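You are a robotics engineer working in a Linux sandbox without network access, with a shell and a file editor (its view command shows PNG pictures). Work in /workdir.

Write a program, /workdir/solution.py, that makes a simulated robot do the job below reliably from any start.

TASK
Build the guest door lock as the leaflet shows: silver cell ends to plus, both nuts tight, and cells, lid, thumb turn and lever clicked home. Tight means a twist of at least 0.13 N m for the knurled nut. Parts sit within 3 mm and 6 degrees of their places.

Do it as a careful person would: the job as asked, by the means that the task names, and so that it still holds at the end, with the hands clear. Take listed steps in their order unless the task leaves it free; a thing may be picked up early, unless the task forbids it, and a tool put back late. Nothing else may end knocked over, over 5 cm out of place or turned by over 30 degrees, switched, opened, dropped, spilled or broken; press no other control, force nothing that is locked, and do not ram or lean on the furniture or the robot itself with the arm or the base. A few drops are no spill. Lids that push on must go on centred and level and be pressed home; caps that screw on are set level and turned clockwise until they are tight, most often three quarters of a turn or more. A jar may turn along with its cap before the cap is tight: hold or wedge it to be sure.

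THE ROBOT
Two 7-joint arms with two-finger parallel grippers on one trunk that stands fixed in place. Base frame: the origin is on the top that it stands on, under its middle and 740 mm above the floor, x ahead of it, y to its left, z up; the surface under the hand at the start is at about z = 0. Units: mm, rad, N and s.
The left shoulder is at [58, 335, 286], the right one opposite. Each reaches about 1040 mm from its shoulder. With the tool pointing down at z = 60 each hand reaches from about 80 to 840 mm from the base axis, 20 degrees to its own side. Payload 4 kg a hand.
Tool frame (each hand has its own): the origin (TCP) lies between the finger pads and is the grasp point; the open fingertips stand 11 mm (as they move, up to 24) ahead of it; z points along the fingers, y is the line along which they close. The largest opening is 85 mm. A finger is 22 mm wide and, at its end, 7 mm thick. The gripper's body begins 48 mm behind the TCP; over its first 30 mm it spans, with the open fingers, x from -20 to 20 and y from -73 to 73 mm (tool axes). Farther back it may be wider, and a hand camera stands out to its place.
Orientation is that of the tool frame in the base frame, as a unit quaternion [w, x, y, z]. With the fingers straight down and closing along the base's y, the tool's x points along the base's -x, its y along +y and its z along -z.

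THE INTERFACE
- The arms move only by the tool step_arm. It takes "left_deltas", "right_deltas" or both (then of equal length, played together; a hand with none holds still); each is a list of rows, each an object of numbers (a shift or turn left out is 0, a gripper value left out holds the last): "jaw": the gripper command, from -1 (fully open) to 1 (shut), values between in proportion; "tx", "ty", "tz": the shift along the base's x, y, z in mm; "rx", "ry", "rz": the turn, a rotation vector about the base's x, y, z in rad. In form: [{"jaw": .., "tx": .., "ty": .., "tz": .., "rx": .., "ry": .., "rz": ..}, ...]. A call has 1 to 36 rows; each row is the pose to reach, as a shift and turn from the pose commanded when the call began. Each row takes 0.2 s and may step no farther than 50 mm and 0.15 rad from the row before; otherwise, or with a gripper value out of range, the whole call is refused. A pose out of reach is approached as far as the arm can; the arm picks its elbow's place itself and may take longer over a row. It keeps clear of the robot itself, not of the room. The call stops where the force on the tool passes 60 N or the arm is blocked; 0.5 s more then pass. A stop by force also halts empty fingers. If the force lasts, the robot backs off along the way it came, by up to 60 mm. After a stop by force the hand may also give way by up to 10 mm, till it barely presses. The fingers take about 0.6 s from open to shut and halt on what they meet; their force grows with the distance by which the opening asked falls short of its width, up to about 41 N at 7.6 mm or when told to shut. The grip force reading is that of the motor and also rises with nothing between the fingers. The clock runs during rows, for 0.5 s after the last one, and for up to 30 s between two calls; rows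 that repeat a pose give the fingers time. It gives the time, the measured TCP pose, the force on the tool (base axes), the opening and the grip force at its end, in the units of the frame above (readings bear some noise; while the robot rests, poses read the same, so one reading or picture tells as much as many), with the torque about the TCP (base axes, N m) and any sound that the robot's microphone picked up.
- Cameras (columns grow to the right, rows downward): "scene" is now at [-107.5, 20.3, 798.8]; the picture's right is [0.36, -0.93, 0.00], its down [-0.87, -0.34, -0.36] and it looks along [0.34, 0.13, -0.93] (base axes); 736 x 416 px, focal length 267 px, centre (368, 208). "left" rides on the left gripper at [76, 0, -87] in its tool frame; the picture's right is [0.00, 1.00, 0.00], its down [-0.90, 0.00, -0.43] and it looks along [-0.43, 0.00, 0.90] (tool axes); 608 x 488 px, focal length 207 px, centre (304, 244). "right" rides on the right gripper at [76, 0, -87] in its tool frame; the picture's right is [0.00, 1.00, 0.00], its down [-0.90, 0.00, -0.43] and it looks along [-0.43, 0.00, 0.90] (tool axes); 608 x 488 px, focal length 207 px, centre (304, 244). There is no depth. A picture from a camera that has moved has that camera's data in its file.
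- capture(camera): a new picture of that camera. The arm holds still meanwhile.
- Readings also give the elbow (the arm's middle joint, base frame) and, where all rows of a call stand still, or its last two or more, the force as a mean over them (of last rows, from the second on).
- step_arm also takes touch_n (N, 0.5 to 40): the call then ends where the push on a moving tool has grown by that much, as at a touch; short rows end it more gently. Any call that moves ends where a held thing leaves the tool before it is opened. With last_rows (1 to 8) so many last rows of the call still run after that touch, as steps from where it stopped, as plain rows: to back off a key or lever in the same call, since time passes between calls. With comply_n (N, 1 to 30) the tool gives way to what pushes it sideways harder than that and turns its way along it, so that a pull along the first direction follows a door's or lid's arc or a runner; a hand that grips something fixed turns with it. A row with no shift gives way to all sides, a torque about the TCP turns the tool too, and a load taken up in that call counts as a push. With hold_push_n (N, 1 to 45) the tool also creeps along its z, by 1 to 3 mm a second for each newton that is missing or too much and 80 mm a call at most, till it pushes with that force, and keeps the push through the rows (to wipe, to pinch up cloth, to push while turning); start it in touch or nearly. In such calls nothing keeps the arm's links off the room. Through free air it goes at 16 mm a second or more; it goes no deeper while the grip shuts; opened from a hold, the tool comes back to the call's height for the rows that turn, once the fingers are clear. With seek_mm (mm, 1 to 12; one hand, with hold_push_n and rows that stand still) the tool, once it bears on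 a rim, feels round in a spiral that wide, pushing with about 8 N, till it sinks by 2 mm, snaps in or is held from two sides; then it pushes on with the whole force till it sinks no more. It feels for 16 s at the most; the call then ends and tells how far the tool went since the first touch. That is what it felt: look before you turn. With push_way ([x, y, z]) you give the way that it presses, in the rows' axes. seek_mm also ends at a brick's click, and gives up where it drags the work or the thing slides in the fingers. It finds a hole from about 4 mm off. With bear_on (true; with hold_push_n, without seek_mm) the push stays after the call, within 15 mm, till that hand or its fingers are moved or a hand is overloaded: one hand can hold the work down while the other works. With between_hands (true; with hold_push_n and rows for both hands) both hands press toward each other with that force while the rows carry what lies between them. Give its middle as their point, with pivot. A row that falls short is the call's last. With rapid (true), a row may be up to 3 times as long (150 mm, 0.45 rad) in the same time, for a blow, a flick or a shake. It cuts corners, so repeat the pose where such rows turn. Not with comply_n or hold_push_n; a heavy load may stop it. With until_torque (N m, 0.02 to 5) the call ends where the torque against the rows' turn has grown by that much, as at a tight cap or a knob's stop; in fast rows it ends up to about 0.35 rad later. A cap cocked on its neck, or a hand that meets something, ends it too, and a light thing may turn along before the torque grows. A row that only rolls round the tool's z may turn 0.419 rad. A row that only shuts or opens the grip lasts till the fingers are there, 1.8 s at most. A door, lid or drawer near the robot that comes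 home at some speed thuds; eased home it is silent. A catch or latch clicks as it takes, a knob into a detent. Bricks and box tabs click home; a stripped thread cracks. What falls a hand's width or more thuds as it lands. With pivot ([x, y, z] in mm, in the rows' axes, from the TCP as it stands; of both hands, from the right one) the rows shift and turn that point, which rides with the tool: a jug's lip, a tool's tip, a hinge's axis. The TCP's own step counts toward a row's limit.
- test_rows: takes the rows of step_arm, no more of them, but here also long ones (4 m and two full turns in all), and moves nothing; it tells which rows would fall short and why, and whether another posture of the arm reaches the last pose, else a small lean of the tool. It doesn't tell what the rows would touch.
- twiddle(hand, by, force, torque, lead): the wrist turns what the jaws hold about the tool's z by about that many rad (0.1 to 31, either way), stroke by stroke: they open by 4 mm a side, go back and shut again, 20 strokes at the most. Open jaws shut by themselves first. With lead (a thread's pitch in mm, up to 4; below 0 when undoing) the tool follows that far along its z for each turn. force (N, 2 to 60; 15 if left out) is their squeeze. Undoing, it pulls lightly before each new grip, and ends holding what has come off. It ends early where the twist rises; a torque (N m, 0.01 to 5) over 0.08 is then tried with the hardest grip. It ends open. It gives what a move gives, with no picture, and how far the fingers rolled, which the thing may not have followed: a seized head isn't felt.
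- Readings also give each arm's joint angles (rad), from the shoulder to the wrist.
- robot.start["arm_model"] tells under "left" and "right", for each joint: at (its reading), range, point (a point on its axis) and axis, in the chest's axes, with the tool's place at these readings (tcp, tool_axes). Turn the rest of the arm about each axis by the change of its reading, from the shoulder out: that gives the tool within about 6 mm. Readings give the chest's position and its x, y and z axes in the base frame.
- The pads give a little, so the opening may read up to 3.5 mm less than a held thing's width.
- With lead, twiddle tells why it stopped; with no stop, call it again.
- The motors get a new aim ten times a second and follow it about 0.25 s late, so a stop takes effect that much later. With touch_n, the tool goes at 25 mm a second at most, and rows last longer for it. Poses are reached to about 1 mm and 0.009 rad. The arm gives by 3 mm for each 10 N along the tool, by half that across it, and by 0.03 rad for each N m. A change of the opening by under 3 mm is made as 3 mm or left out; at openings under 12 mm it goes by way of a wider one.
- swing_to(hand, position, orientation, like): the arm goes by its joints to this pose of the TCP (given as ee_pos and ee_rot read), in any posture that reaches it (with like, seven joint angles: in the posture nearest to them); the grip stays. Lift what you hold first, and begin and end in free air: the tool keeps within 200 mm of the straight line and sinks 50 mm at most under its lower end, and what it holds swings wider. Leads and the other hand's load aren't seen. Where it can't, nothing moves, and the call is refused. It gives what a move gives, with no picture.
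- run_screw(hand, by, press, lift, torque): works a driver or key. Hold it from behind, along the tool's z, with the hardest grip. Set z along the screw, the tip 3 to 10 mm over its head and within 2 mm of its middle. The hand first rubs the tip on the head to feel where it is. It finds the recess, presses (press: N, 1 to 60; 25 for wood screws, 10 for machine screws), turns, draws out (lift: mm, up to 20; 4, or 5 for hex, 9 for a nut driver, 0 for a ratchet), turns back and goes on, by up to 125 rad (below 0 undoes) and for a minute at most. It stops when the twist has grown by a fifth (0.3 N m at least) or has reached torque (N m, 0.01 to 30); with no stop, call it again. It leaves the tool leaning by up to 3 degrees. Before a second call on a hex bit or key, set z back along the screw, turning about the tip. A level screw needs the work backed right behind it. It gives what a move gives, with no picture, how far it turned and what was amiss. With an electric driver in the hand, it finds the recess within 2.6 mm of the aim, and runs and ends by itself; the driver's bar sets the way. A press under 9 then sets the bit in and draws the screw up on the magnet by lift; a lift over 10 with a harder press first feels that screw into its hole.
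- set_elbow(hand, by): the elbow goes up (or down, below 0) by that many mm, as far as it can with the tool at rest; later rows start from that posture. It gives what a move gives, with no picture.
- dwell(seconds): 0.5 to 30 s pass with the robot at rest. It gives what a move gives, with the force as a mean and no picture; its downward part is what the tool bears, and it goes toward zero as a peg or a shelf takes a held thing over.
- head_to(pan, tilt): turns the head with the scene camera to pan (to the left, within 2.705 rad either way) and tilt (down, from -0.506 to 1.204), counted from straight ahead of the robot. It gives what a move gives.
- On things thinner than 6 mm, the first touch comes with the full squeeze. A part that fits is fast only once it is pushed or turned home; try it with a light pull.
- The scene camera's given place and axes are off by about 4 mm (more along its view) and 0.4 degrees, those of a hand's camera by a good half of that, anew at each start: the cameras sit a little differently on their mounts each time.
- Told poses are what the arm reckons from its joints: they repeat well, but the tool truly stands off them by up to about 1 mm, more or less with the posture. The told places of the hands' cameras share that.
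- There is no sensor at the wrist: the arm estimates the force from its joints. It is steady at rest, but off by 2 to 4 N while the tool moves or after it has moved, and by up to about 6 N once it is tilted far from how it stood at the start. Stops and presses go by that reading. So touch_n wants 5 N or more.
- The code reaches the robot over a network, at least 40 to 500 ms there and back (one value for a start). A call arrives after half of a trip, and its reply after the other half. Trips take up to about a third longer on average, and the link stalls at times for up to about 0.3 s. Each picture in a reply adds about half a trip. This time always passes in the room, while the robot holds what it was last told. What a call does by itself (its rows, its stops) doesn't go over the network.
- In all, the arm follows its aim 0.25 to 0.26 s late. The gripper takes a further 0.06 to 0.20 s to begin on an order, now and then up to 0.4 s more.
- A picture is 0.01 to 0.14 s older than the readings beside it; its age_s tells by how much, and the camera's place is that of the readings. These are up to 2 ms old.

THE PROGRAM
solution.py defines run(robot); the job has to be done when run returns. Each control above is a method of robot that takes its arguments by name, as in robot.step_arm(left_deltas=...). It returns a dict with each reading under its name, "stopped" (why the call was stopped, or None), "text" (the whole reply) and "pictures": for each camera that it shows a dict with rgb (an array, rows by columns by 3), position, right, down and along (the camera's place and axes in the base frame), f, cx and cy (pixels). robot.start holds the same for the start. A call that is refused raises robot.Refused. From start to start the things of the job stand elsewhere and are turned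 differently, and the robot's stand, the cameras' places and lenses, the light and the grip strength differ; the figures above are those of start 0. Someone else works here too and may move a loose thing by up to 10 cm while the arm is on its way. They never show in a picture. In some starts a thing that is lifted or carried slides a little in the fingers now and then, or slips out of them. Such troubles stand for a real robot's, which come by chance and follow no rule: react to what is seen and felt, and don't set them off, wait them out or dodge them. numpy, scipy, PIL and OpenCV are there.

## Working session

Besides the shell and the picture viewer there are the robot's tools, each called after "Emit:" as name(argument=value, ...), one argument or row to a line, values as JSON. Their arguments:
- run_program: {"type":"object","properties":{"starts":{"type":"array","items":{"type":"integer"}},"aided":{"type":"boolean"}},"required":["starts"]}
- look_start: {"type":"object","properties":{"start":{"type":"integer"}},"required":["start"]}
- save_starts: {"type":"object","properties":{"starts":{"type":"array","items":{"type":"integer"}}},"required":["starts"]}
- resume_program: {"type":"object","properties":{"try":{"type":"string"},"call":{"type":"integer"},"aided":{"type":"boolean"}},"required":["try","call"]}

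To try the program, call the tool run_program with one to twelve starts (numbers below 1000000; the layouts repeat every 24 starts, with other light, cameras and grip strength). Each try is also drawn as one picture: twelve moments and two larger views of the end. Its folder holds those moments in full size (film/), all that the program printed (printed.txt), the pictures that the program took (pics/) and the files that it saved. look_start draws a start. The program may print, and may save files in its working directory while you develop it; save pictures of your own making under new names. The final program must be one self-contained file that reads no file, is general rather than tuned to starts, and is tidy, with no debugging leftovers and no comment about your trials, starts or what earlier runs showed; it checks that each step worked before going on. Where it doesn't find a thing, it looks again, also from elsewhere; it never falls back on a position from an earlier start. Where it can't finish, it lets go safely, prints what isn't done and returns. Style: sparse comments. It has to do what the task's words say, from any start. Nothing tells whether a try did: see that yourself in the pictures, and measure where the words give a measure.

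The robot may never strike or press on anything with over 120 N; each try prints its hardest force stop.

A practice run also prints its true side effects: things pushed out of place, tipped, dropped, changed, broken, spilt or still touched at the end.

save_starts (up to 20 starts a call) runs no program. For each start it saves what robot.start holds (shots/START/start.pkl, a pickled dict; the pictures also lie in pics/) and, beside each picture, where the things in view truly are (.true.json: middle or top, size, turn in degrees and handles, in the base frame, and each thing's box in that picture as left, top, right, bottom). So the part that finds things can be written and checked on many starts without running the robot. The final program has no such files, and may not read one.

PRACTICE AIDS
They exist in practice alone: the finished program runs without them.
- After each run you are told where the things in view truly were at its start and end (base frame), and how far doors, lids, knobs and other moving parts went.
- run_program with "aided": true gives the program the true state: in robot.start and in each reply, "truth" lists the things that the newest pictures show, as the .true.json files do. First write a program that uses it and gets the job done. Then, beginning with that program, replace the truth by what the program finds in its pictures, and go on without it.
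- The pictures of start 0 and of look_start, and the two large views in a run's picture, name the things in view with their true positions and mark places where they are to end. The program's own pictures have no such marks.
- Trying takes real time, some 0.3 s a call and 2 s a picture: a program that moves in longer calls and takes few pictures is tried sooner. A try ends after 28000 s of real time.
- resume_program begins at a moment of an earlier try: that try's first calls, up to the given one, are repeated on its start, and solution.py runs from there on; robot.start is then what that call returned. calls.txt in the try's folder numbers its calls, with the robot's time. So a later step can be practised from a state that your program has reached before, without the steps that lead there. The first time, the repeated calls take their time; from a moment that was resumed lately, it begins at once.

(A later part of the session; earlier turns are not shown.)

```bash
cd /workdir; cat src/a_geom.py src/b_shape.py src/c_models.py
```

```text
"""Builds the guest door lock. Lengths are in mm; poses are 4 x 4 matrices in the base frame."""
import contextlib
import functools
import itertools
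from collections import namedtuple
from types import SimpleNamespace

import cv2
import numpy as np
from numpy import pi, radians
from numpy.linalg import inv, norm
from scipy.ndimage import distance_transform_edt, maximum_filter, minimum_filter, uniform_filter1d
from scipy.optimize import linprog
from scipy.spatial.distance import cdist
from scipy.spatial.transform import Rotation

# ---------------------------------------------------------------- geometry

UP = np.array([0.0, 0.0, 1.0])


def turn(x=0.0, y=0.0, z=0.0):
    pose = np.eye(4)
    pose[:3, :3] = cv2.Rodrigues(np.array([x, y, z], float))[0]
    return pose


def shift(x=0.0, y=0.0, z=0.0):
    pose = np.eye(4)
    pose[:3, 3] = x, y, z
    return pose


def flat(x, y, z, yaw):
    return shift(x, y, z) @ turn(z=yaw)


def apply(pose, points):
    return np.asarray(points, float) @ pose[:3, :3].T + pose[:3, 3]


def rotvec(pose):
    return Rotation.from_matrix(pose[:3, :3]).as_rotvec()


def twist(step):
    return shift(*step[:3]) @ turn(*step[3:])


def untwist(pose):
    return np.r_[pose[:3, 3], rotvec(pose)]


def yaw_of(pose):
    return np.arctan2(pose[1, 0], pose[0, 0])


def wrap(angle, period=2 * pi):
    return (angle + period / 2) % period - period / 2


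def unit(v):
    return v / (norm(v) + 1e-12)


def tilted(way):
    """The least turn that takes z to that direction."""
    axis = np.cross(UP, way)
    return turn(*(unit(axis) if axis.any() else np.array([1, 0, 0])) * np.arccos(np.clip(unit(way)[2], -1, 1)))


def raised(pose, dz):
    return shift(z=dz) @ pose


def angle_between(a, b):
    return norm(rotvec(a @ inv(b)))


DOWN = turn(y=pi)

# ---------------------------------------------------------------- shapes

# A box, or with an axis a cylinder. Its edges count in a fit with the weight "trust".
Solid = namedtuple('Solid', 'lo hi stuff axis trust')


def box(x, y, z, stuff, axis=None, trust=1.0):
    """A span is (from, to) or a half width."""
    spans = np.array([s if np.ndim(s) else (-s, s) for s in (x, y, z)], float)
    return Solid(spans.min(1), spans.max(1), stuff, axis, trust)


def post(x, y, radius, z, stuff, trust=1.0):
    return box((x - radius, x + radius), (y - radius, y + radius), z, stuff, 2, trust)


def on(z):
    """The span of a mark on a face at height z."""
    return z, z + 0.05


class Shape:
    def __init__(self, solids, spacing=1.5):
        self.solids = solids
        self.spacing = spacing
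        self.lo = np.array([s.lo for s in solids])
        self.hi = np.array([s.hi for s in solids])
        self.stuff = np.array([STUFFS.index(s.stuff) for s in solids])
        self.bulky = (self.hi - self.lo).min(1) > 0.1
        self.low, self.high = self.lo.min(0), self.hi.max(0)
        self.middle, self.radius = (self.low + self.high) / 2, norm(self.high - self.low) / 2

    def cast(self, eye, rays):
        """For unit rays from the eye: how far they go, and the solid and face they meet."""
        best, met = np.full(len(rays), np.inf), np.zeros(len(rays), int)
        faces = np.zeros(len(rays), int)
        rays = np.where(np.abs(rays) < 1e-9, 1e-9, rays)
        for i, s in enumerate(self.solids):
            a, b = (s.lo - eye) / rays, (s.hi - eye) / rays
            enter, leave = np.minimum(a, b), np.maximum(a, b).min(1)
            face, enter = enter.argmax(1), enter.max(1)
            if s.axis is not None:
                across = [k for k in range(3) if k != s.axis]
                start, way = (eye - (s.lo + s.hi) / 2)[across], rays[:, across]
                radius = (s.hi - s.lo)[across].mean() / 2 - 0.01
                a, b = (way ** 2).sum(1), way @ start
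                gap = b * b - a * (start @ start - radius ** 2)
                root = np.sqrt(np.maximum(gap, 0))
                face = np.where((-b - root) / a > enter, 3, face)
                enter = np.maximum(enter, (-b - root) / a)
                leave = np.where(gap > 0, np.minimum(leave, (root - b) / a), -np.inf)
            hit = (enter < leave) & (enter > 0) & (enter < best)
            best[hit], met[hit], faces[hit] = enter[hit], i, face[hit]
        return best, met, faces

    def edges(self, eye):
        """Points on the edges and outlines, with their directions, solids and edge numbers."""
        found = []
        for i, s in enumerate(self.solids):
            if not s.trust:
                continue
            size, unit = s.hi - s.lo, np.eye(3)
            ends = [(1,) if size[k] < 0.1 else (0, 1) for k in range(3)]
            lines = []
            if s.axis is None:
                for k in range(3):
                    u, v = (k + 1) % 3, (k + 2) % 3
                    lines += [(k, a * unit[u] + b * unit[v]) for a in ends[u] for b in ends[v]]
            else:
                k, u, v = s.axis, (s.axis + 1) % 3, (s.axis + 2) % 3
                angles = np.linspace(0, 2 * pi, max(12, int(pi * size[u] / self.spacing)), False)
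                cos, sin = np.cos(angles)[:, None], np.sin(angles)[:, None]
                ring = (1 + cos) / 2 * unit[u] + (1 + sin) / 2 * unit[v]
                found += [(s.lo + (ring + a * unit[k]) * size, cos * unit[v] - sin * unit[u], i)
                          for a in ends[k]]
                off = eye - (s.lo + s.hi) / 2
                spread = np.arccos(min(1.0, size[u] / 2 / (np.hypot(off[u], off[v]) + 1e-9)))
                for a in np.arctan2(off[v], off[u]) + np.array([-spread, spread]):
                    lines.append((k, (1 + np.cos(a)) / 2 * unit[u] + (1 + np.sin(a)) / 2 * unit[v]))
            for k, corner in lines:
                if size[k] > 2.5:
                    count = int(np.clip(size[k] / self.spacing, 2, 50))
                    along = np.linspace(1, size[k] - 1, count)[:, None] * unit[k]
                    found.append((s.lo + corner * size + along, np.tile(unit[k], (count, 1)), i))
        counts = [len(f[0]) for f in found]
        return (np.vstack([f[0] for f in found]), np.vstack([f[1] for f in found]),
                np.repeat([f[2] for f in found], counts), np.repeat(np.arange(len(found)), counts))

    def skin(self):
        """Points on the surface, closer together on small solids."""
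        found = []
        for s in itertools.compress(self.solids, self.bulky):
            half = (s.hi - s.lo) / 2
            spacing = np.clip(np.median(half) / 2.2, 3, 10)
            grid = np.meshgrid(*[np.linspace(-1, 1, int(2 * h / spacing) + 2) for h in half])
            points = np.stack(grid, -1).reshape(-1, 3)
            points = points[np.abs(points).max(1) == 1]
            if s.axis is not None:
                across = [k for k in range(3) if k != s.axis]
                points[:, across] /= np.maximum(norm(points[:, across], axis=1), 1)[:, None]
            found.append(s.lo + (1 + points) * half)
        points = np.vstack(found)
        return points[self.distance(points) > -0.3]

    def distance(self, points):
        """How far the points are from the shape; below 0 inside it."""
        best = np.full(len(points), np.inf)
        for s in itertools.compress(self.solids, self.bulky):
            off, half = np.abs(points - (s.lo + s.hi) / 2), (s.hi - s.lo) / 2
            if s.axis is None:
                out = off - half
            else:
                u, v = (s.axis + 1) % 3, (s.axis + 2) % 3
                out = np.c_[np.hypot(off[:, u], off[:, v]) - half[u], off[:, s.axis] - half[s.axis]]
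            best = np.minimum(best, norm(np.maximum(out, 0), axis=1) + np.minimum(out.max(1), 0))
        return best


class Thing:
    def __init__(self, kind, pose, shape=None):
        self.kind, self.pose, self.shape = kind, pose, shape or SHAPES[kind]

    @property
    def middle(self):
        return apply(self.pose, self.shape.middle)

    @property
    def skin(self):
        return apply(self.pose, self.shape.skin)

    def cast(self, eye, rays, limits):
        """The rays that meet the thing within their limits, how far they go, and the stuff and face they meet."""
        off, back = self.middle - eye, inv(self.pose)
        near = np.flatnonzero(off @ off - (rays @ off) ** 2 < self.shape.radius ** 2)
        if not len(near):
            return near, near, near, near
        far, met, face = self.shape.cast(apply(back, eye), rays[near] @ back[:3, :3].T)
        hit = far < limits[near]
        return near[hit], far[hit], self.shape.stuff[met[hit]], face[hit]

    def gap(self, points, enough=15.0):
        """The least distance from the points, as far as it is under enough."""
        local = apply(inv(self.pose), points)
        local = local[((local > self.shape.low - enough) & (local < self.shape.high + enough)).all(1)]
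        return min(enough, self.shape.distance(local).min()) if len(local) else enough

# ---------------------------------------------------------------- the kit
# Each thing's origin lies under its middle. The door's x runs towards the cells, its y towards its label.

STUFFS = ['table', 'door', 'wood', 'brass', 'green', 'blue', 'red', 'steel', 'grey', 'black', 'white']
LETTERS = (70, 25)
WORK_AREA = (350, 600)
TOP, PLATE, COVER_TOP = 60.0, 64.0, 86.0
SPINDLE_X, TAILPIECE_X, STUD_XS = -101.4, -57.4, (-140.5, 15.6)
SIGNS = (-1, 1)
SHAPES = {
    'door': Shape([
        box(185, (-60, 70), (16, TOP), 'door'),
        box(151.4, 24, (TOP, PLATE), 'steel'),
        box((91.7, 148.3), (41.7, 58.3), on(TOP), 'white'),
        *[box((s * 132, s * 168), (-80, 90), (0, 16), 'wood', trust=0) for s in SIGNS],
        box((-113, -89), (-68, -60), (30, 46), 'brass', trust=0),
        box((SPINDLE_X - 24, SPINDLE_X + 24), 24, (PLATE, 68), 'steel', trust=0),
        *[box((48, 138), (s * 22.5, s * 24), (PLATE, 67.5), 'steel', trust=0) for s in SIGNS],
        *[post(x, y, 3.45, (PLATE, 68), 'brass') for x, y in ((-36.4, 14), (-36.4, -14), (-4.4, 7), (-4.4, -14))],
        *[post(x, y, 1.5, (68, 73), 'brass', 0) for x, y in ((-36.4, -14), (-4.4, 7))],
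        *[post(x, 0, 3.9, (PLATE, 83.3), 'steel') for x in STUD_XS],
        *[post(x, 0, 2.3, (83.3, 95), 'steel', 0.3) for x in STUD_XS],
    ]),
    'cassette': Shape([
        box(20, 20, (0, 12), 'grey'),
        post(0, 0, 13, (12, 14), 'brass'),
        box(5.7, 5.7, on(14), 'black', trust=0.2),
    ]),
    'board': Shape([
        box(22, 21, (0, 1.5), 'green'),
        box(8.9, 9.8, (1.5, 12.6), 'steel'),
        box((-6, 11.6), (14.4, 18.8), (1.5, 5), 'white'),
        *[box((x - 3, x + 3), (y - 2.5, y + 2.5), (1.5, 2.6), 'black', trust=0.7)
          for x, y in ((-17, 10), (-17, 0), (0, -16), (15, -8))],
    ]),
    'block': Shape([box(75, 20, (0, 26), 'wood')]),
    'spindle': Shape([box(4, 4, (0, 70), 'steel')]),
    'tailpiece': Shape([box(3, 3, (0, 56), 'brass')]),
    'holder': Shape([
        box((-53.5, 58.5), 22, (0, 2.4), 'black'),
        *[box((2.5 + s * 54.2, 2.5 + s * 56), 22, (2.4, 13.6), 'black') for s in SIGNS],
        *[box((-51.7, 56.7), (s * 19.8, s * 22), (2.4, 11.4), 'black') for s in SIGNS],
        box((1.5, 3.5), 19.8, (2.4, 13.4), 'black', trust=0.5),
        box((-51.7, 56.7), 3, (2.4, 10.2), 'black', trust=0.5),
        box((-58.5, -53.5), 6, (0, 6.5), 'red'),
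    ]),
    'cell': Shape([
        box((-25, 12), 7, (0, 14), 'blue', 0),
        box((12, 25), 7, (0, 14), 'steel', 0),
    ]),
    'cover': Shape([
        box(91.5, 28, (0, 26), 'brass'),
        *[post(x, 0, radius, on(26), 'black') for x, radius in ((-76.7, 2.7), (-38.4, 6.9), (5.6, 5.4), (79.3, 2.9))],
    ]),
    'nut': Shape([
        post(0, 0, 8.9, (0, 11.5), 'steel'),
        post(0, 0, 7.6, (11.5, 13.3), 'steel', 0.3),
    ], spacing=0.8),
    'lid': Shape([box(62.7, 27.8, (0, 26), 'grey')]),
    'thumb turn': Shape([
        post(0, 0, 11.8, (0, 6), 'brass'),
        box(17, 6.1, (6, 20.8), 'brass'),
        box(15.8, 4.8, (20.8, 22), 'brass', trust=0.3),
    ]),
    'lever': Shape([
        post(0, 0, 12.8, (0, 44.6), 'brass'),
        box(9.8, (5, 113), (35, 42.4), 'brass'),
        box(6.3, (5, 115), (32.2, 44.7), 'brass'),
    ]),
    'rest': Shape([box(66.5, 20, (0, 8.5), 'wood')]),
    'prop': Shape([box(6.5, 12, (0, 31.5), 'wood'), box((-109.5, -103.5), 3, (0, 11.5), 'steel')]),
}
FOLDS = {'cassette': 4, 'spindle': 4, 'tailpiece': 4, 'nut': 12, 'thumb turn': 2, 'block': 2, 'rest': 2}
# Which of its own directions a thing can have up as it lies. The first is how it is laid out.
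X, Y, Z = np.eye(3)
RESTS = {
    'cassette': [Z, -Z, X], 'board': [Z, -Z], 'spindle': [X], 'tailpiece': [X], 'holder': [Z, -Z, Y, -Y],
    'cell': [Z], 'cover': [Z, -Z, Y, -Y], 'nut': [Z, -Z, X], 'lid': [Z, -Z, Y, -Y],
    'thumb turn': [Z, -Z, Y - 0.38 * Z], 'lever': [X - Y / 37, -X - Y / 37, -Z], 'block': [Z], 'rest': [Z], 'prop': [],
}
KIT = [*RESTS, 'cell', 'cell', 'cell', 'nut', 'rest']
PINS = ('spindle', 'tailpiece')
# Things that stand in or on another, and where.
STANDS = {'spindle': ('block', shift(-50, 0, 6)), 'tailpiece': ('block', shift(z=6)), 'prop': ('rest', shift(60, 0, 8.5))}


def alike(kind):
    """The turns that leave a thing looking the same."""
    count = FOLDS.get(kind, 1)
    turns = [turn(z=2 * pi * k / count) for k in range(count)]
    if kind in PINS:
        turns += [shift(z=SHAPES[kind].high[2]) @ turn(x=pi) @ same for same in turns]
    return turns


def lying(kind, up):
    """The pose of a thing that lies on z = 0 with its middle over the origin."""
    shape = SHAPES[kind]
    pose = tilted(up).T @ shift(*-shape.middle)
    return raised(pose, -apply(pose, shape.skin)[:, 2].min())
```

```bash
cd /workdir; cat src/c2_grip.py src/d_view.py src/e_find.py
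```

```text
def tip_reach(opening):
    """How far the fingertips stand ahead of the TCP."""
    return float(np.interp(opening, [0, 8, 21, 42, 64, 85], [24.4, 24.7, 24.5, 22.6, 18.3, 11.2]))


@functools.cache
def gripper(opening):
    half, tip = opening / 2, tip_reach(opening)
    solids = [box(20, 42, (-103, -48), 'black', trust=0),
              box((-55, -20), 18, (-125, -85), 'black', trust=0),
              box((60, 99), 18, (-135, -88), 'black', trust=0),
              box((-45, 85), 50, (-178, -133), 'white', trust=0),
              post(0, 0, 40, (-135, -100), 'black', 0),
              post(0, 0, 46, (-310, -178), 'white', 0)]
    for s in SIGNS:
        solids += [box(11, (s * half, s * (half + 6.7)), (tip - 37.5, tip), 'black'),
                   box(9, (s * (half + 6), s * (half + 13)), (tip - 40, tip - 6), 'black', trust=0),
                   box(14.5, (s * (half + 1), s * (half + 20)), (tip - 50, tip - 36), 'black', trust=0),
                   box(14.5, (s * (half + 10), s * (half + 35)), (tip - 62, tip - 44), 'black', trust=0),
                   box(19.5, (s * (half / 2 + 1), s * (half / 2 + 47)), (-62, tip - 56), 'black', trust=0),
                   box(19.5, (s * 10, s * 72), (-90, -55), 'black', trust=0)]
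    return Shape(solids)

# ---------------------------------------------------------------- pictures

MOUNT = shift(75.8, 0, -86.8) @ turn(y=-np.arcsin(0.43)) @ turn(z=pi / 2)


class View:
    def __init__(self, picture, bench, arm=None):
        self.bench, self.arm = bench, arm
        self.f, self.centre = picture['f'], np.array([picture['cx'], picture['cy']]) - 0.5
        self.rgb = cv2.GaussianBlur(picture['rgb'][..., :3].astype(np.float32), (0, 0), 0.6)
        self.size = np.array(self.rgb.shape[1::-1])
        self.told = np.eye(4)
        self.told[:3] = np.array([picture[k] for k in ('right', 'down', 'along', 'position')]).T
        hands = {a: a.hand for a in bench.arms}
        self.hand = hands.get(arm)
        self.robot = [bench.body, *hands.values(), *[link for a in bench.arms for link in a.links]]

    @property
    def pose(self):
        return self.hand.pose @ self.arm.camera.pose if self.arm else self.told

    def project(self, points):
        local = apply(inv(self.pose), points)
        depth = np.maximum(local[..., 2:], 1e-3)
        return self.centre + self.f * local[..., :2] / depth, depth[..., 0]

    def rays(self, pixels):
        rays = np.c_[(pixels - self.centre) / self.f, np.ones(len(pixels))] @ self.pose[:3, :3].T
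        return rays / norm(rays, axis=1)[:, None]

    def inside(self, pixels, border=3):
        return ((pixels > border) & (pixels < self.size - 1 - border)).all(-1)

    def cast(self, pixels, things):
        """What the things should show at these pixels: range, stuff and a number for the face."""
        eye, rays = self.pose[:3, 3], self.rays(pixels)
        best = np.where(rays[:, 2] < 0, eye[2] / np.maximum(-rays[:, 2], 1e-6), 1e6)
        stuff, label = np.zeros(len(rays), int), np.full(len(rays), -1)
        for n, thing in enumerate(things):
            met, far, shown, face = thing.cast(eye, rays, best)
            best[met], stuff[met], label[met] = far, shown, n * 1000 + shown * 4 + face
        return best, stuff, label

    def across(self, points, ways):
        """Pixels of edge points, the edges' normals in the picture, and pixels per mm along the edge."""
        pixels = self.project(points)[0]
        along = (self.project(points + 0.1 * ways)[0] - pixels) * 10
        length = norm(along, axis=1) + 1e-9
        return pixels, np.c_[-along[:, 1], along[:, 0]] / length[:, None], length


def sample(image, pixels):
    pixels = pixels.astype(np.float32)
    return cv2.remap(image, pixels[..., 0], pixels[..., 1], cv2.INTER_LINEAR, borderMode=cv2.BORDER_REPLICATE)


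class Outline:
    """The edges of a thing that a view should show."""

    def __init__(self, thing, view, others):
        self.thing, self.view = thing, view
        eye = view.pose[:3, 3]
        points, ways, solid, edge = thing.shape.edges(apply(inv(thing.pose), eye))
        world = apply(thing.pose, points)
        pixels, normal, length = view.across(world, ways @ thing.pose[:3, :3].T)
        keep = np.flatnonzero(view.inside(pixels) & (length > 0.15))
        pixels, normal = pixels[keep], normal[keep]
        things = [thing] + [t for t in others + view.robot if t is not thing]
        probes = pixels + np.array([0, -0.3, 0.3, -2, 2])[:, None, None] * normal
        far, stuff, label = (a.reshape(5, -1) for a in view.cast(probes.reshape(-1, 2), things))
        reach = norm(world[keep] - eye, axis=1)
        seen = (far[0] > reach - 0.5) & ((label[1] != label[2]) | (np.abs(far[1] - far[2]) > 3))
        seen &= ((label[3:] // 1000 <= 0) | (far[3:] > reach - 3)).all(0)
        lone = (label[1] == label[3]) & (label[2] == label[4])
        weight = np.array([s.trust for s in thing.shape.solids], float)[solid[keep]]
        weight *= np.where(lone, 1, 0.15) * np.where(stuff[1] == stuff[2], 0.4, 1)
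        weight *= np.where(world[keep, 2] < 0.7, 0.3, 1) * np.minimum(1, length[keep] * thing.shape.spacing / 1.5)
        keep = keep[seen]
        self.points, self.ways, self.solid, self.edge = points[keep], ways[keep], solid[keep], edge[keep]
        self.weight, self.sides = weight[seen], stuff[1:3, seen]

    def profile(self, reach):
        """The points, the edge strength every half pixel to either side of them, and their pixels per mm."""
        view, pose = self.view, self.thing.pose
        world = apply(pose, self.points)
        pixels, normal, _ = view.across(world, self.ways @ pose[:3, :3].T)
        steps = np.arange(-reach - 1, reach + 1.01, 0.5)
        colours = sample(view.rgb, pixels[:, None] + steps[:, None] * normal[:, None])
        slope = colours[:, 2:] - colours[:, :-2]
        for lag in SIGNS:
            slope = slope + 0.5 * np.roll(slope, lag, 0) * (np.roll(self.edge, lag) == self.edge)[:, None, None]
        camera = view.pose
        depth = (world - camera[:3, 3]) @ camera[:3, 2]
        gain = np.c_[normal * view.f, -((pixels - view.centre) * normal).sum(1)] / depth[:, None]
        return world, norm(slope, axis=2) / 2.25, gain @ camera[:3, :3].T

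    def measure(self, reach):
        """The points, how far off the best edge within reach is and how clear, and their pixels per mm."""
        world, strength, gain = self.profile(reach)
        left, mid, right = strength[:, :-2], strength[:, 1:-1], strength[:, 2:]
        steps = np.arange(-reach, reach + 0.01, 0.5)
        merit = (mid >= left) * (mid > right) * mid / (mid + 25) / (1 + (steps / reach) ** 2 * 2)
        rows, best = np.arange(len(mid)), merit.argmax(1)
        left, mid, right = left[rows, best], mid[rows, best], right[rows, best]
        offset = steps[best] + 0.25 * np.clip((right - left) / (2 * mid - left - right + 1e-6), -1, 1)
        return world, offset, (merit[rows, best] > 0) * mid ** 2 / (mid ** 2 + 100), gain


def jacobian(frame, points, gain):
    """Pixel offsets per twist of the points in that frame."""
    axes = frame[:3, :3]
    return np.c_[gain @ axes, np.cross(points - frame[:3, 3], gain) @ axes]


def robust(offset, reach):
    return 1 / (1 + (offset / (0.5 * reach - 0.25)) ** 2) ** 2


# A freedom in a fit: the mover's pose may twist in the frame, by about sigma along and about each axis.
Play = namedtuple('Play', 'mover frame sigma')


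def play(mover, frame, along, about):
    return Play(mover, frame, np.r_[np.broadcast_to(along, 3), np.broadcast_to(about, 3)] + 1e-6)


def fit(things, views, others, plays, reaches=(4, 3, 2, 1.5, 1.5)):
    """Moves things, hands and cameras until the things' edges lie on those in the pictures."""
    firsts = [p.mover.pose for p in plays]
    sigma = np.concatenate([p.sigma for p in plays])
    state = np.zeros(len(sigma))
    for count, reach in enumerate(reaches):
        if count % 2 == 0:
            outlines = [Outline(t, v, things + others) for v in views for t in things
                        if t.kind != 'hand' or t is v.hand]
        matrix, vector = np.diag(sigma ** -2), -state / sigma ** 2
        for outline in outlines:
            if len(outline.points) < 3:
                continue
            view = outline.view
            world, offset, clear, gain = outline.measure(reach)
            slopes = np.zeros((len(world), len(sigma)))
            for k, (mover, frame, _) in enumerate(plays):
                sign = (mover is outline.thing) - (mover is view.hand)
                if view.arm and mover is view.arm.camera:
                    sign, frame = -1, view.hand.pose @ frame
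                if sign:
                    slopes[:, 6 * k:6 * k + 6] = sign * jacobian(frame, world, gain)
            weight = outline.weight * clear * robust(offset, reach) / 0.5 ** 2
            matrix += slopes.T @ (slopes * weight[:, None])
            vector += slopes.T @ (weight * offset)
        state += np.linalg.solve(matrix, vector)
        for (mover, frame, _), first, step in zip(plays, firsts, state.reshape(-1, 6)):
            mover.pose = frame @ twist(step) @ inv(frame) @ first
    return state.reshape(-1, 6)


def sweep(thing, views, others, frame, spans, count=13):
    """Tries the thing on a grid of twists in the frame and leaves it where its edges fit best."""
    axes = [np.linspace(-s, s, count) if s else [0.0] for s in spans]
    grid = np.array(list(itertools.product(*axes)))
    score = np.zeros(len(grid))
    for view in views:
        outline = Outline(thing, view, others)
        if len(outline.points) < 3:
            continue
        world, strength, gain = outline.profile(24)
        merit = uniform_filter1d(strength ** 2 / (strength ** 2 + 150), 3, axis=1)
        rows = np.arange(0, len(world), len(world) // 400 + 1)
        at = np.rint(2 * grid @ jacobian(frame, world, gain)[rows].T).astype(int) + merit.shape[1] // 2
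        score += merit[rows, np.clip(at, 0, merit.shape[1] - 1)] @ outline.weight[rows]
    score *= 1 - 0.03 * ((grid / np.maximum(spans, 1e-9)) ** 2).sum(1)
    thing.pose = frame @ twist(grid[score.argmax()]) @ inv(frame) @ thing.pose


def edge_support(thing, views, others):
    """The share of the thing's edges that the views show where they should be."""
    found = expected = 0.0
    for view in views:
        outline = Outline(thing, view, others)
        if len(outline.points) >= 3:
            _, offset, clear, _ = outline.measure(2)
            found += outline.weight @ (clear * robust(offset, 3))
            expected += outline.weight.sum()
    return found / (expected + 3)

# ---------------------------------------------------------------- colours

# A small network that tells the stuffs apart, in light and in shade. A row is one unit: eleven
# weights for the cues and a bias, in hundredths, then its votes for the stuffs, in tenths.
NET = np.array('''
    4   19 -142   10   72 -406    1  -52  -28   11 -364   43   42   90  -25  -76  -65   69  -31   99    1  -65   -3
  -31  471 -798  110  132 -999   13   43   63   73  358    5 -101    5   40  -28   -5   -3   16   50   40  -32    8
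   45  125  -75   37   56   17  -56  -19   98   35  -52   -8  -99   86   96   12  -42  -28   33   -7  -50    7    9
 -105  -21 -304   42   77 -999  -27   84  106 -130 -238    3   21    2  -89  -34  -13  -16   68  -85  -32  112   46
  -18   42  -50   37  -26  104   10    2  118  -18 -173    6    7  -49  -58   53  -27   38    4   99    3  -16  -58
   55 -118  237  -45  -85  396    7  -23  -22  527 -999  -11   19   35  -18  -25   32   14   18   42 -120  -14   14
   49   -7  187   50    2  -41   -1  -55   -3   26  123   44   85  -99  -14   53   40  -11  -17  -85  -38  -21   75
  -48 -158 -469  -15 -152 -580    8   -7   27  -15 -460  -30  -30  -36   64   -2   -1   39    7   33  -99  -55   84
   48  324 -571   55  182 -224   47   -6  -86  103   83  -40   99    0   -4   50    5   12   -1  -62  -83   26   -6
   -6 -169   -4   29 -101 -125  -28   35   34   26  858   31   71   -5   18  -25   16   41  -25    3   17  -99  -16
   16  -16   57   -3   66  277   -3  -12   25  176 -328   19   86   -7   -8   64   -4  -88  -63  -99   69   -5   54
  -49 -191 -282  -57 -115 -506    7  -71   21  180  168   25  -18  -53    9   23  -48   23   11  -16   99   39  -78
   -9  -62   82  -36  -31 -116  -89 -114  -34  -15  116   51   21    4  -53   13  -13  -45  -57   24   13    6   99
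   14  -61   -7   74  215  357  -11   34  -35  133  329  -42  -35  -31  -21  -28   -5   -1   -1   75   99   -3  -83
  -45   -5  511   41 -149  443   -9   -8   71 -170  312   62   21    7  -99   25   68   29  -46   58  -40    8  -43
   29   19  201   33    5  139  -12   65  -56   67   63    9  -99  -50  -51   92   38  -79  -34   22   45   26   85
    0    0    0    0    0    0    0    0    0    0    0  100   22  -19   43  -21  -15   -5  -18   20   15   -1  -21
'''.split(), np.float32).reshape(-1, 12 + len(STUFFS))


def tint(rgb, table):
    """Brightness, redness and greenness against the table."""
    red, green, blue = np.moveaxis(np.log((rgb / table + 0.12) / 1.12), -1, 0)
    return np.stack([(red + green + blue) / 3, red - blue, green - (red + blue) / 2], -1)


def table_colour(colours):
    """The commonest pale colour."""
    colours = colours[::len(colours) // 1500 + 1] + 1
    tints = tint(colours, np.median(colours, 0)) / [0.15, 0.03, 0.02]
    near = cdist(tints, tints) < 1
    return np.median(colours[near[(near.sum(1) * colours[:, 2] ** 2).argmax()]], 0)


def likeness(tints):
    """How much each pixel looks like each stuff, from 0 to 1. The room around the bench counts as white."""
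    near, wide = (cv2.GaussianBlur(tints, (0, 0), sigma) for sigma in (1.5, 5))
    rough = cv2.morphologyEx(tints[..., 0], cv2.MORPH_GRADIENT, np.ones((3, 3)))
    cues = np.dstack([tints, near, rough, cv2.GaussianBlur(rough, (0, 0), 2), (tints - wide)[..., 0], wide[..., 1:]])
    votes = np.maximum(cues.reshape(-1, 11) @ NET[:, :11].T + NET[:, 11], 0) @ NET[:, 12:] / 1000
    odds = np.exp(votes - votes.max(1, keepdims=True))
    return 2 - 2 / (1 + odds / odds.sum(1, keepdims=True))


class Canvas:
    """What each second pixel of a view looks like, and what the known things would show there."""

    def __init__(self, view, things):
        self.view, self.eye, self.size = view, view.pose[:3, 3], view.size // 2
        pixels = np.indices(self.size[::-1]).reshape(2, -1).T[:, ::-1] * 2 + 0.5
        self.rays = view.rays(pixels).astype(np.float32)
        self.far, self.stuff, label = view.cast(pixels, view.robot + things)
        colours = cv2.resize(view.rgb, tuple(self.size), interpolation=cv2.INTER_AREA)
        off = np.abs(self.eye + self.rays * self.far[:, None] - view.bench.middle)
        bare = (self.stuff == 0) & (self.far < 3 * self.eye[2]) & (off[:, :2] < WORK_AREA).all(1)
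        self.looks = likeness(tint(colours, table_colour(colours.reshape(-1, 3)[bare | (bare.sum() < 100)])))
        self.on_robot = (label >= 0) & (label < 1000 * len(view.robot))
        self.paint()

    def paint(self, *things):
        for thing in things:
            met, far, stuff, _ = thing.cast(self.eye, self.rays, self.far)
            self.far[met], self.stuff[met] = far, stuff
        edges = cv2.morphologyEx(np.uint8(self.stuff).reshape(self.size[::-1]), cv2.MORPH_GRADIENT, np.ones((5, 5)))
        self.explained = np.maximum(self.looks[np.arange(len(self.stuff)), self.stuff], self.on_robot)
        self.explained = np.maximum(self.explained, (edges.ravel() > 0) * self.looks[:, STUFFS.index('steel')])

    def spill(self, at, shape):
        """How far these pixels show unexplained stuff of that shape, or the room."""
        alike = self.looks[at[:, None], [*{*shape.stuff[shape.bulky], STUFFS.index('white')}]].sum(1)
        return (1 - self.explained[at]) * np.minimum(1, alike + 0.2)

    def gains(self, thing):
        """The pixels that would show the thing, and how much better that would explain each."""
        met, _, stuff, _ = thing.cast(self.eye, self.rays, self.far)
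        return met, self.looks[met, stuff] - self.explained[met]

    def lacks(self, thing):
        """Whether there is plainly bare table where a known thing should be."""
        met = thing.cast(self.eye, self.rays, self.far + 0.1)[0]
        return len(met) > 40 and norm(thing.middle - self.eye) < 350 and self.looks[met, 0].mean() > 0.85

    def around(self, at):
        mask = np.zeros(self.size[::-1], np.uint8)
        mask.flat[at] = 1
        return np.flatnonzero(cv2.dilate(mask, np.ones((9, 9))) > cv2.dilate(mask, np.ones((5, 5))))

    def locate(self, points):
        """The points in view, their pixels, and weights by how near they are."""
        pixels, depth = self.view.project(points)
        seen = np.flatnonzero(self.view.inside(pixels) & (depth > 10))
        at = (pixels[seen] / 2).astype(int) @ [1, self.size[0]]
        reach = norm(points[seen] - self.eye, axis=1)
        free = reach < self.far[at] + 4
        return seen[free], at[free], (300 / reach[free]) ** 2


def colour_match(thing, canvases):
    gains = np.concatenate([canvas.gains(thing)[1] for canvas in canvases])
    return gains.sum() / (len(gains) + 10)


def strangeness(thing, canvases):
    """How far the thing seems to be a piece of something larger."""
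    rings = np.concatenate([c.spill(c.around(c.gains(thing)[0]), thing.shape) for c in canvases])
    return rings.sum() / (len(rings) + 1)


def lettering(lid, views):
    """How well the words on the lid read along its x."""
    words = cv2.putText(np.zeros((90, 330), np.float32), '4 x AA', (10, 75), cv2.FONT_HERSHEY_SIMPLEX, 2.5, 1, 11)
    words = cv2.copyMakeBorder(words[np.ix_(words.any(1), np.arange(*np.flatnonzero(words.any(0))[[0, -1]]))], 8, 8, 8, 8, 0)
    words = cv2.GaussianBlur(cv2.resize(words, LETTERS, interpolation=cv2.INTER_AREA), (0, 0), 1)
    x, y = np.meshgrid(np.arange(-22, 22, 0.5), np.arange(10, -10, -0.5))
    face = apply(lid.pose, np.dstack([x, y, np.full(x.shape, 26)]))
    patches = [sample(view.rgb, view.project(face)[0]).mean(2) for view in views]
    return sum(max(0, cv2.matchTemplate(patch, words, cv2.TM_CCOEFF_NORMED).max()) ** 4 for patch in patches)


def stencils(thing, cell):
    """Seen from above: where the thing shows each of its main stuffs, and a ring around it."""
    half = int(thing.shape.radius / cell) + 5
    x, y = (np.indices((2 * half + 1,) * 2) - half) * cell
    rays = np.c_[x.ravel() / 1e5, y.ravel() / 1e5, -np.ones(x.size)]
    met, _, stuff, _ = thing.cast(1e5 * UP, rays / norm(rays, axis=1)[:, None], np.full(x.size, np.inf))
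    shown = np.full(x.shape, -1)
    shown.flat[met] = stuff
    counts = np.bincount(stuff)
    masks = {s: np.float32(shown == s) / len(met) for s in np.argsort(-counts)[:2] if counts[s] > len(met) / 10}
    ring = np.float32(maximum_filter(shown >= 0, 9) & ~maximum_filter(shown >= 0, 5))
    return masks, 0.7 * ring / ring.sum()


def likely_poses(kind, up, canvases, ground, count):
    """Scores and poses, lying on a grid of ground points, at which a thing best explains the colours."""
    thing, cell = Thing(kind, lying(kind, up)), ground[1, 0, 0] - ground[0, 0, 0]
    masks, ring = stencils(thing, cell)
    points = ground.reshape(-1, 3) + UP * thing.middle[2]
    gains, weights = np.zeros((len(masks) + 1, len(points))), np.full(len(points), 0.1)
    for canvas in canvases:
        seen, at, weight = canvas.locate(points)
        gains[:-1, seen] += weight * (canvas.looks[at[:, None], list(masks)].T - canvas.explained[at])
        gains[-1, seen] += weight * canvas.spill(at, thing.shape)
        weights[seen] += weight
    layers = list(zip(np.float32(gains / weights).reshape(-1, *ground.shape[:2]), [*masks.values(), -ring]))
    yaws = np.arange(0, 2 * pi / (FOLDS.get(kind, 1) if up[2] else 1) - 0.01, min(0.26, 12 / thing.shape.radius))
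    scores = []
    for yaw in yaws:
        spin = cv2.getRotationMatrix2D((len(ring) // 2,) * 2, np.degrees(yaw), 1)
        scores.append(sum(cv2.filter2D(image, -1, cv2.warpAffine(mask, spin, ring.shape), borderType=cv2.BORDER_CONSTANT)
                          for image, mask in layers))
    best, found = np.max(scores, 0), []
    for _ in range(count):
        at = np.unravel_index(best.argmax(), best.shape)
        found.append((best[at], flat(*ground[at], yaws[np.argmax([s[at] for s in scores])]) @ thing.pose))
        best[norm(ground[..., :2] - ground[at][:2], axis=2) < max(15, thing.shape.radius * 0.6)] = -1
    return found
```

```bash
cd /workdir; cat src/g_arm.py src/h_plan.py
```

```text
# ---------------------------------------------------------------- arms

UPPER_ARM, FOREARM, WRIST_TO_TCP = 421.0, 314.5, 309.5
TRAVEL_Z = 210.0
SWIVELS = sorted(np.linspace(-1.2, 1.2, 13), key=abs)
MAST = np.linspace((0, 0, 0), (-110, 0, 830), 22)


class Trouble(Exception):
    """A step did not work out."""


class NoWay(Trouble):
    """The robot refused a move."""


class Lost(Trouble):
    """A part has to be looked for, near where it last was."""

    def __init__(self, part, why):
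        super().__init__(why)
        self.part = part


def unstopped(stopped):
    if stopped:
        raise Trouble(stopped)


def between(a, b, part):
    step = np.r_[b[:3, 3] - a[:3, 3], rotvec(b @ inv(a))] * part
    pose = turn(*step[3:]) @ a
    pose[:3, 3] = a[:3, 3] + step[:3]
    return pose


def line(start, goals, step, angle=0.13):
    poses = []
    for goal in goals:
        length = max(norm(goal[:3, 3] - start[:3, 3]) / step, angle_between(goal, start) / angle)
        count = max(1, int(np.ceil(length)))
        poses += [between(start, goal, (k + 1) / count) for k in range(count)]
        start = goal
    return poses


def aloft(tool):
    return raised(tool, max(0.0, TRAVEL_Z - tool[2, 3]))


def lean(tool):
    return np.arccos(np.clip(-tool[2, 2], -1, 1))


def along_links(points):
    return np.vstack([np.linspace(a, b, 10) for a, b in zip(points, points[1:])])


class Arm:
    def __init__(self, bench, side):
        self.bench, self.side = bench, side
        self.sign = 1 if side == 'left' else -1
        model = bench.robot.start['arm_model'][side]
        self.shoulder = np.array(bench.reading['chest position']) + [*model['point'][0][:2], model['point'][1][2]]
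        self.limits = np.array(model['range'])
        self.signs = np.array([-self.sign, 1, self.sign, 1, self.sign, 1, self.sign])
        self.flange = np.eye(4)
        self.flange[:3, :3] = self.chain(self.joints)[1][:3, :3].T @ self.tool[:3, :3]
        self.camera = SimpleNamespace(pose=MOUNT)
        self.parked = False
        self.load = self.hold = self.width = None
        self.heard = ''

    def read(self, name):
        return np.array(self.bench.reading[f'{self.side}_{name}'], float)

    @property
    def tool(self):
        pose = shift(*self.read('ee_pos'))
        pose[:3, :3] = Rotation.from_quat(np.roll(self.read('ee_rot'), -1)).as_matrix()
        return pose

    @property
    def joints(self):
        return self.read('joint angles')

    @property
    def opening(self):
        return float(self.read('opening'))

    @property
    def hand(self):
        return Thing('hand', self.tool, gripper(round(self.opening, 1)))

    @property
    def links(self):
        points = self.chain(self.joints)[0]
        return [Thing('link', shift(*a) @ tilted(b - a), Shape([post(0, 0, 56, (-50, norm(b - a) + 50), 'white', 0)]))
                for a, b in zip(points[:2], points[1:])]

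    def chain(self, joints):
        """Shoulder, elbow, wrist and TCP at these joint angles, and the tool's pose."""
        q = joints * self.signs
        pose, points = shift(*self.shoulder), [self.shoulder]
        for k, length in enumerate((UPPER_ARM, FOREARM, WRIST_TO_TCP)):
            pose = pose @ turn(z=q[2 * k]) @ turn(y=q[2 * k + 1]) @ shift(z=length)
            points.append(pose[:3, 3])
        return np.array(points), pose @ turn(z=q[6]) @ self.flange

    def span(self, tool):
        return norm(tool[:3, 3] - WRIST_TO_TCP * tool[:3, 2] - self.shoulder)

    def solve(self, tool, swivel):
        """Joint angles for a pose, with the elbow swung by that angle from its highest place."""
        wrist = tool[:3, 3] - WRIST_TO_TCP * tool[:3, 2] - self.shoulder
        span, way = np.clip(norm(wrist), 200, 734), unit(wrist)
        along = (UPPER_ARM ** 2 - FOREARM ** 2 + span ** 2) / (2 * span)
        side = unit(np.cross(UP, way))
        out = np.cos(swivel) * np.cross(way, side) + np.sin(swivel) * side
        elbow = along * way + np.sqrt(UPPER_ARM ** 2 - along ** 2) * out
        frame, q = np.eye(4), []
        for k, link in enumerate((elbow, wrist - elbow, tool[:3, 2])):
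            x, y, z = unit(link) @ frame[:3, :3]
            roll, bend = np.arctan2(y, x), np.arccos(np.clip(z, -1, 1))
            if k == 0 and abs(bend) < 0.02:
                roll = np.arctan2(way[1], way[0])
            if k != 1 and np.cos(roll - (np.arctan2(way[1], way[0]) if k == 0 else 0)) < -0.3:
                roll, bend = wrap(roll + pi), -bend
            frame = frame @ turn(z=roll) @ turn(y=bend)
            q += [roll, bend]
        return np.r_[q, yaw_of(inv(frame) @ tool @ inv(self.flange))] * self.signs

    def allows(self, joints):
        """Within the joints' ranges, clear of the mast, and the elbow no farther out than shoulder or wrist."""
        slack = np.minimum(joints - self.limits[:, 0], self.limits[:, 1] - joints)
        if (slack < [0.2, 0.1, 0.2, 0.02, 0.2, 0.08, 0.25]).any():
            return False
        points = self.chain(joints)[0]
        shoulder, elbow, wrist, _ = self.sign * points[:, 1]
        return elbow < max(shoulder, wrist) + 2 and cdist(along_links(points)[:-3], MAST).min() > 100

    def posture(self, *tools):
        """Joint angles for the first pose, with a swivel that suits all of them, and how awkward that is."""
        spans = [self.span(tool) for tool in tools]
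        slack = min(min(spans) - 250, 724 - max(spans))
        if slack > 0:
            for swivel in SWIVELS:
                if all(self.allows(self.solve(tool, swivel)) for tool in tools):
                    joints = self.solve(tools[0], swivel)
                    strain = np.maximum(np.abs(joints[[2, 3, 6]]) - [0.4, 2.3, 2.2], 0) @ [1, 10, 1]
                    return joints, max(0, 1 - slack / 40) + swivel ** 2 + strain
        return None, np.inf

    def call(self, name, **args):
        try:
            reply = self.bench.reading = getattr(self.bench.robot, name)(**args)
        except self.bench.robot.Refused as refusal:
            raise NoWay(str(refusal)) from None
        self.heard += reply['text']
        self.parked = False
        if self.load:
            self.load.pose = self.tool @ self.hold
            if 'left the tool' in (reply['stopped'] or '') or self.opening < self.width - 5:
                part, self.load = self.load, None
                raise Lost(part, f'the {part.kind} slipped out')
        return reply['stopped']

    def rows(self, poses, opening=None, **options):
        """Runs through the poses, one to a row. Returns why it stopped, if it did."""
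        start, stopped = self.tool, None
        while poses and not stopped:
            batch, poses, rows = poses[:36], poses[36:], []
            for pose in batch:
                step = np.r_[pose[:3, 3] - start[:3, 3], rotvec(pose @ inv(start))]
                rows.append(dict(zip(('tx', 'ty', 'tz', 'rx', 'ry', 'rz'), map(float, step))))
                if opening is not None:
                    rows[-1]['jaw'] = float(np.clip(1 - opening / 42.5, -1, 1))
            stopped = self.call('step_arm', **{self.side + '_deltas': rows}, **options)
            start = batch[-1]
        return stopped

    def move(self, *goals, step=40.0, rest=0, opening=None, **options):
        return self.rows(line(self.tool, goals, step) + [goals[-1]] * rest, opening, **options)

    def set_jaws(self, opening):
        return self.rows([self.tool] * 3, opening)

    def reach(self, goal, step):
        """Moves to a pose and takes out what it falls short by."""
        for _ in range(3):
            unstopped(self.move(goal, step=step))
            if norm((self.tool - goal)[:3, 3] * [1, 1, 0.25]) < 0.4:
                break

    def lower(self, tool, force):
        """Goes straight down until it pushes with that force. Tells how far over the pose it ends."""
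        self.move(raised(self.tool, min(0, tool[2, 3] - self.tool[2, 3]) - force - 4), step=3, touch_n=force)
        return self.tool[2, 3] - tool[2, 3]

    def seek(self):
        self.rows([self.tool] * 5, hold_push_n=10, seek_mm=4, push_way=[0, 0, -1])

    def swing(self, tool, joints, splits=2):
        quaternion = np.roll(Rotation.from_matrix(tool[:3, :3]).as_quat(), 1)
        try:
            unstopped(self.call('swing_to', hand=self.side, position=tool[:3, 3].tolist(),
                                orientation=quaternion.tolist(), like=joints.tolist()))
        except NoWay:
            if not splits:
                raise
            halfway = (self.joints + joints) / 2
            self.swing(aloft(self.chain(halfway)[1]), halfway, 0)
            self.swing(tool, joints, splits - 1)

    def roll(self, angle):
        """Turns the last joint alone; in rows, the elbow would swing out."""
        self.swing(self.tool @ turn(z=angle * self.signs[6]), self.joints + angle * np.eye(7)[6], 0)

    def rise(self):
        if self.tool[2, 3] < TRAVEL_Z - 5:
            unstopped(self.move(aloft(self.tool)))

    def park(self):
        """Goes up high over its own base, where the other arm passes under it."""
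        if not self.parked:
            self.rise()
            joints = np.array([-0.2 * self.sign, 0.08, 0, 0.85, 0, 1.55, 0]) * self.signs
            joints[6] = np.clip(self.joints[6], -1.6, 1.6)
            self.swing(self.chain(joints)[1], joints)
            self.parked = True

    def look(self):
        return View(self.bench.robot.capture(camera=self.side)['pictures'][self.side], self.bench, self)

# ---------------------------------------------------------------- grips

# A way to hold a part: the tool's pose in the part's frame.
Grip = namedtuple('Grip', 'tool width cost')
# A grip at one place, for one arm. The part's pose there is the like-looking one that the grip is meant for.
Way = namedtuple('Way', 'cost arm grip part tool opening joints')


def pinch(x, y, z, width, depth, cost=0.0, frame=np.eye(4)):
    """Grips that close along the frame's y on a point, with the fingertips about depth past it."""
    return [Grip(shift(x, y, z) @ frame @ turn(y=pitch) @ DOWN @ turn(z=flip)
                 @ shift(slide, 0, depth - less - tip_reach(width)), width, cost + 0.6 * less + 0.04 * slide ** 2)
            for pitch in radians(range(-180, 180, 15)) for flip in (0, pi)
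            for less in np.linspace(0, min(depth - 1.5, 5), 3) for slide in (0, -4, 4, -7, 7)]


ACROSS = turn(z=pi / 2)
GRIPS = {
    'cassette': pinch(0, 0, 9, 40, 3.8),
    'board': pinch(0, 0, 8.5, 17.8, 4, frame=ACROSS) + pinch(0, 0, 9.5, 19.6, 3, 0.7),
    'spindle': pinch(0, 0, 60, 8, 10),
    'tailpiece': pinch(0, 0, 47, 6, 9),
    'holder': [g for x in (0, -18, 18, -35, 35) for g in pinch(2.5 + x, 0, 8.5, 44, 3.5, abs(x) / 15)],
    'cell': [g for x in (0, -10, 10) for g in pinch(x, 0, 7, 14, 3, abs(x) / 10)]
    + pinch(0, 0, 7, 50, 4.5, 2, ACROSS) + [g for s in SIGNS for g in pinch(0, 0, 7, 51.5, 4.5, 5, turn(z=s * 1.3))],
    'cover': [g for x in (0, -25, 25, -50, 50, -68, 68, -82, 82) for g in pinch(x, 0, 15, 56, 9, (x / 25) ** 2)],
    'nut': pinch(0, 0, 7, 17.6, 4.5),
    'lid': [g for x in (0, -20, 20, -40, 40) for g in pinch(x, 0, 15, 56, 9, abs(x) / 15)],
    'thumb turn': pinch(0, 0, 14, 12.2, 6),
    'lever': pinch(0, 0, 33, 25.6, 9, frame=ACROSS)
    + [g for y in (60, 75, 90) for g in pinch(0, y, 38.5, 12.5, 7, y / 60, turn(x=pi / 2))],
}


def tilt_cost(tool):
    return 7 * lean(tool) ** 2


class Station:
    """A pose at which a part is to be taken or left."""

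    def __init__(self, bench, part, pose, spares, most_lean=0.9):
        self.bench, self.part, self.spares = bench, part, spares
        self.poses = pose @ np.array(alike(part.kind))
        self.most_lean = most_lean
        self.found, self.crowded = {}, {}

    def upright(self, grip):
        """The part's poses for which the tool points well down and closes about level."""
        tools = self.poses @ grip.tool
        good = (-tools[:, 2, 2] > np.cos(self.most_lean)) & (np.abs(tools[:, 2, 1]) < 0.25)
        return [(k, self.poses[k], tools[k]) for k in np.flatnonzero(good)]

    def least(self, grip):
        return min((tilt_cost(tool) for *_, tool in self.upright(grip)), default=np.inf)

    def ways(self, arm, grip):
        key = arm.side, id(grip)
        if key not in self.found:
            self.found[key] = []
            for k, pose, tool in self.upright(grip):
                joints, cost = arm.posture(aloft(tool), tool)
                if joints is None or self.bench.shunned(arm, tool):
                    continue
                if (k, id(grip)) not in self.crowded:
                    self.crowded[k, id(grip)] = self.room(tool, grip.width)
                crowding, opening = self.crowded[k, id(grip)]
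                if crowding < np.inf:
                    self.found[key].append(Way(cost + crowding + tilt_cost(tool), arm, grip, pose, tool, opening, joints))
        return self.found[key]

    def room(self, tool, width):
        """The opening for which the fingers have most room, after its cost."""
        crowding = lambda opening: self.bench.crowding(tool, opening, self.part)
        shut, openings = crowding(width), [min(85.0, width + spare) for spare in self.spares]
        if shut == np.inf:
            return shut, width
        return min((max(shut, crowding(opening)) + n, opening) for n, opening in enumerate(openings))


def best_ways(arms, grips, *stations, count=1, limit=np.inf):
    """The cheapest ways through all the stations with one grip, as (cost, ways)."""
    found = []
    bounds = [(grip.cost + sum(s.least(grip) for s in stations), grip) for grip in grips]
    for bound, grip in sorted(bounds, key=lambda pair: pair[0]):
        if bound >= (found[count - 1][0] if len(found) >= count else limit):
            break
        for arm in arms:
            if all(station.ways(arm, grip) for station in stations):
                for ways in itertools.product(*[station.ways(arm, grip) for station in stations]):
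                    rolls = np.abs(np.diff([arm.joints[6]] + [way.joints[6] for way in ways]))
                    cost = grip.cost + 0.7 * arm.parked + sum(way.cost for way in ways) + 0.15 * rolls.sum()
                    if cost < limit:
                        found.append((cost, ways))
        found = sorted(found, key=lambda pair: pair[0])[:count]
    return found


def plan_handover(arms, grips, source, target):
    """Ways to take a part with one arm and leave it with the other, and its pose in the air between."""
    best = np.inf, None
    for giver, taker in (arms, arms[::-1]):
        takes, leaves = best_ways([giver], grips, source, count=30), best_ways([taker], grips, target, count=10)
        pairs = [(a + b, first, second) for a, (first,) in takes for b, (second,) in leaves]
        for cost, first, second in sorted(pairs, key=lambda pair: pair[0]):
            if cost >= best[0]:
                break
            hands = [Thing('hand', w.grip.tool, gripper(min(85.0, w.grip.width + 24))) for w in (first, second)]
            if hands[0].gap(hands[1].skin, 30) < 28:
                continue
            down = unit(first.grip.tool[:3, 2] + second.grip.tool[:3, 2])
            level = turn(*Rotation.align_vectors([-UP], [down])[0].as_rotvec())
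            for yaw in np.linspace(-pi, pi, 24, False):
                air = flat(400, 0, 250, yaw) @ level @ shift(*-(first.grip.tool + second.grip.tool)[:3, 3] / 2)
                postures = [w.arm.posture(air @ w.grip.tool) for w in (first, second)]
                total = cost + sum(p[1] for p in postures)
                if total < np.inf:
                    links = [along_links(w.arm.chain(p[0])[0])[:-4] for w, p in zip((first, second), postures)]
                    total += 2 + 2 * giver.sign * (air @ first.grip.tool)[1, 2]
                    if total < best[0] and cdist(*links).min() > 150:
                        best = total, (first, air, second)
    return best


def plan_detour(bench, grips, source, target):
    """Ways to lay a part down elsewhere, or another way up, so that it is easier to fit from there."""
    part, arms = source.part, bench.arms
    takes = {}
    for _, (way,) in best_ways(arms, grips, source, count=1000):
        takes.setdefault((way.arm, *way.grip.tool[:3, :3].round(1).flat), way.grip)
    options = []
    for (x, y), up in itertools.product(bench.free_spots(part), RESTS[part.kind]):
        period = 2 * pi / (FOLDS.get(part.kind, 1) if up[2] else 1)
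        for yaw in np.arange(0, period - 0.01, pi / 4):
            pose = flat(x, y, 0, yaw) @ lying(part.kind, up)
            stop = Station(bench, part, pose, (6,))
            if bench.has_room(part, pose):
                options += [(cost + 6 * np.arccos(up[2]), ways, pose)
                            for cost, ways in best_ways(arms, takes.values(), source, stop)]
    best = np.inf, None
    for cost, ways, pose in sorted(options, key=lambda option: option[0])[:8]:
        onward = best_ways(arms, grips, Station(bench, part, pose, (14,)), target, limit=10)
        best = min(best, (cost + (onward[0][0] if onward else 10), ways), key=lambda pair: pair[0])
    return best
```

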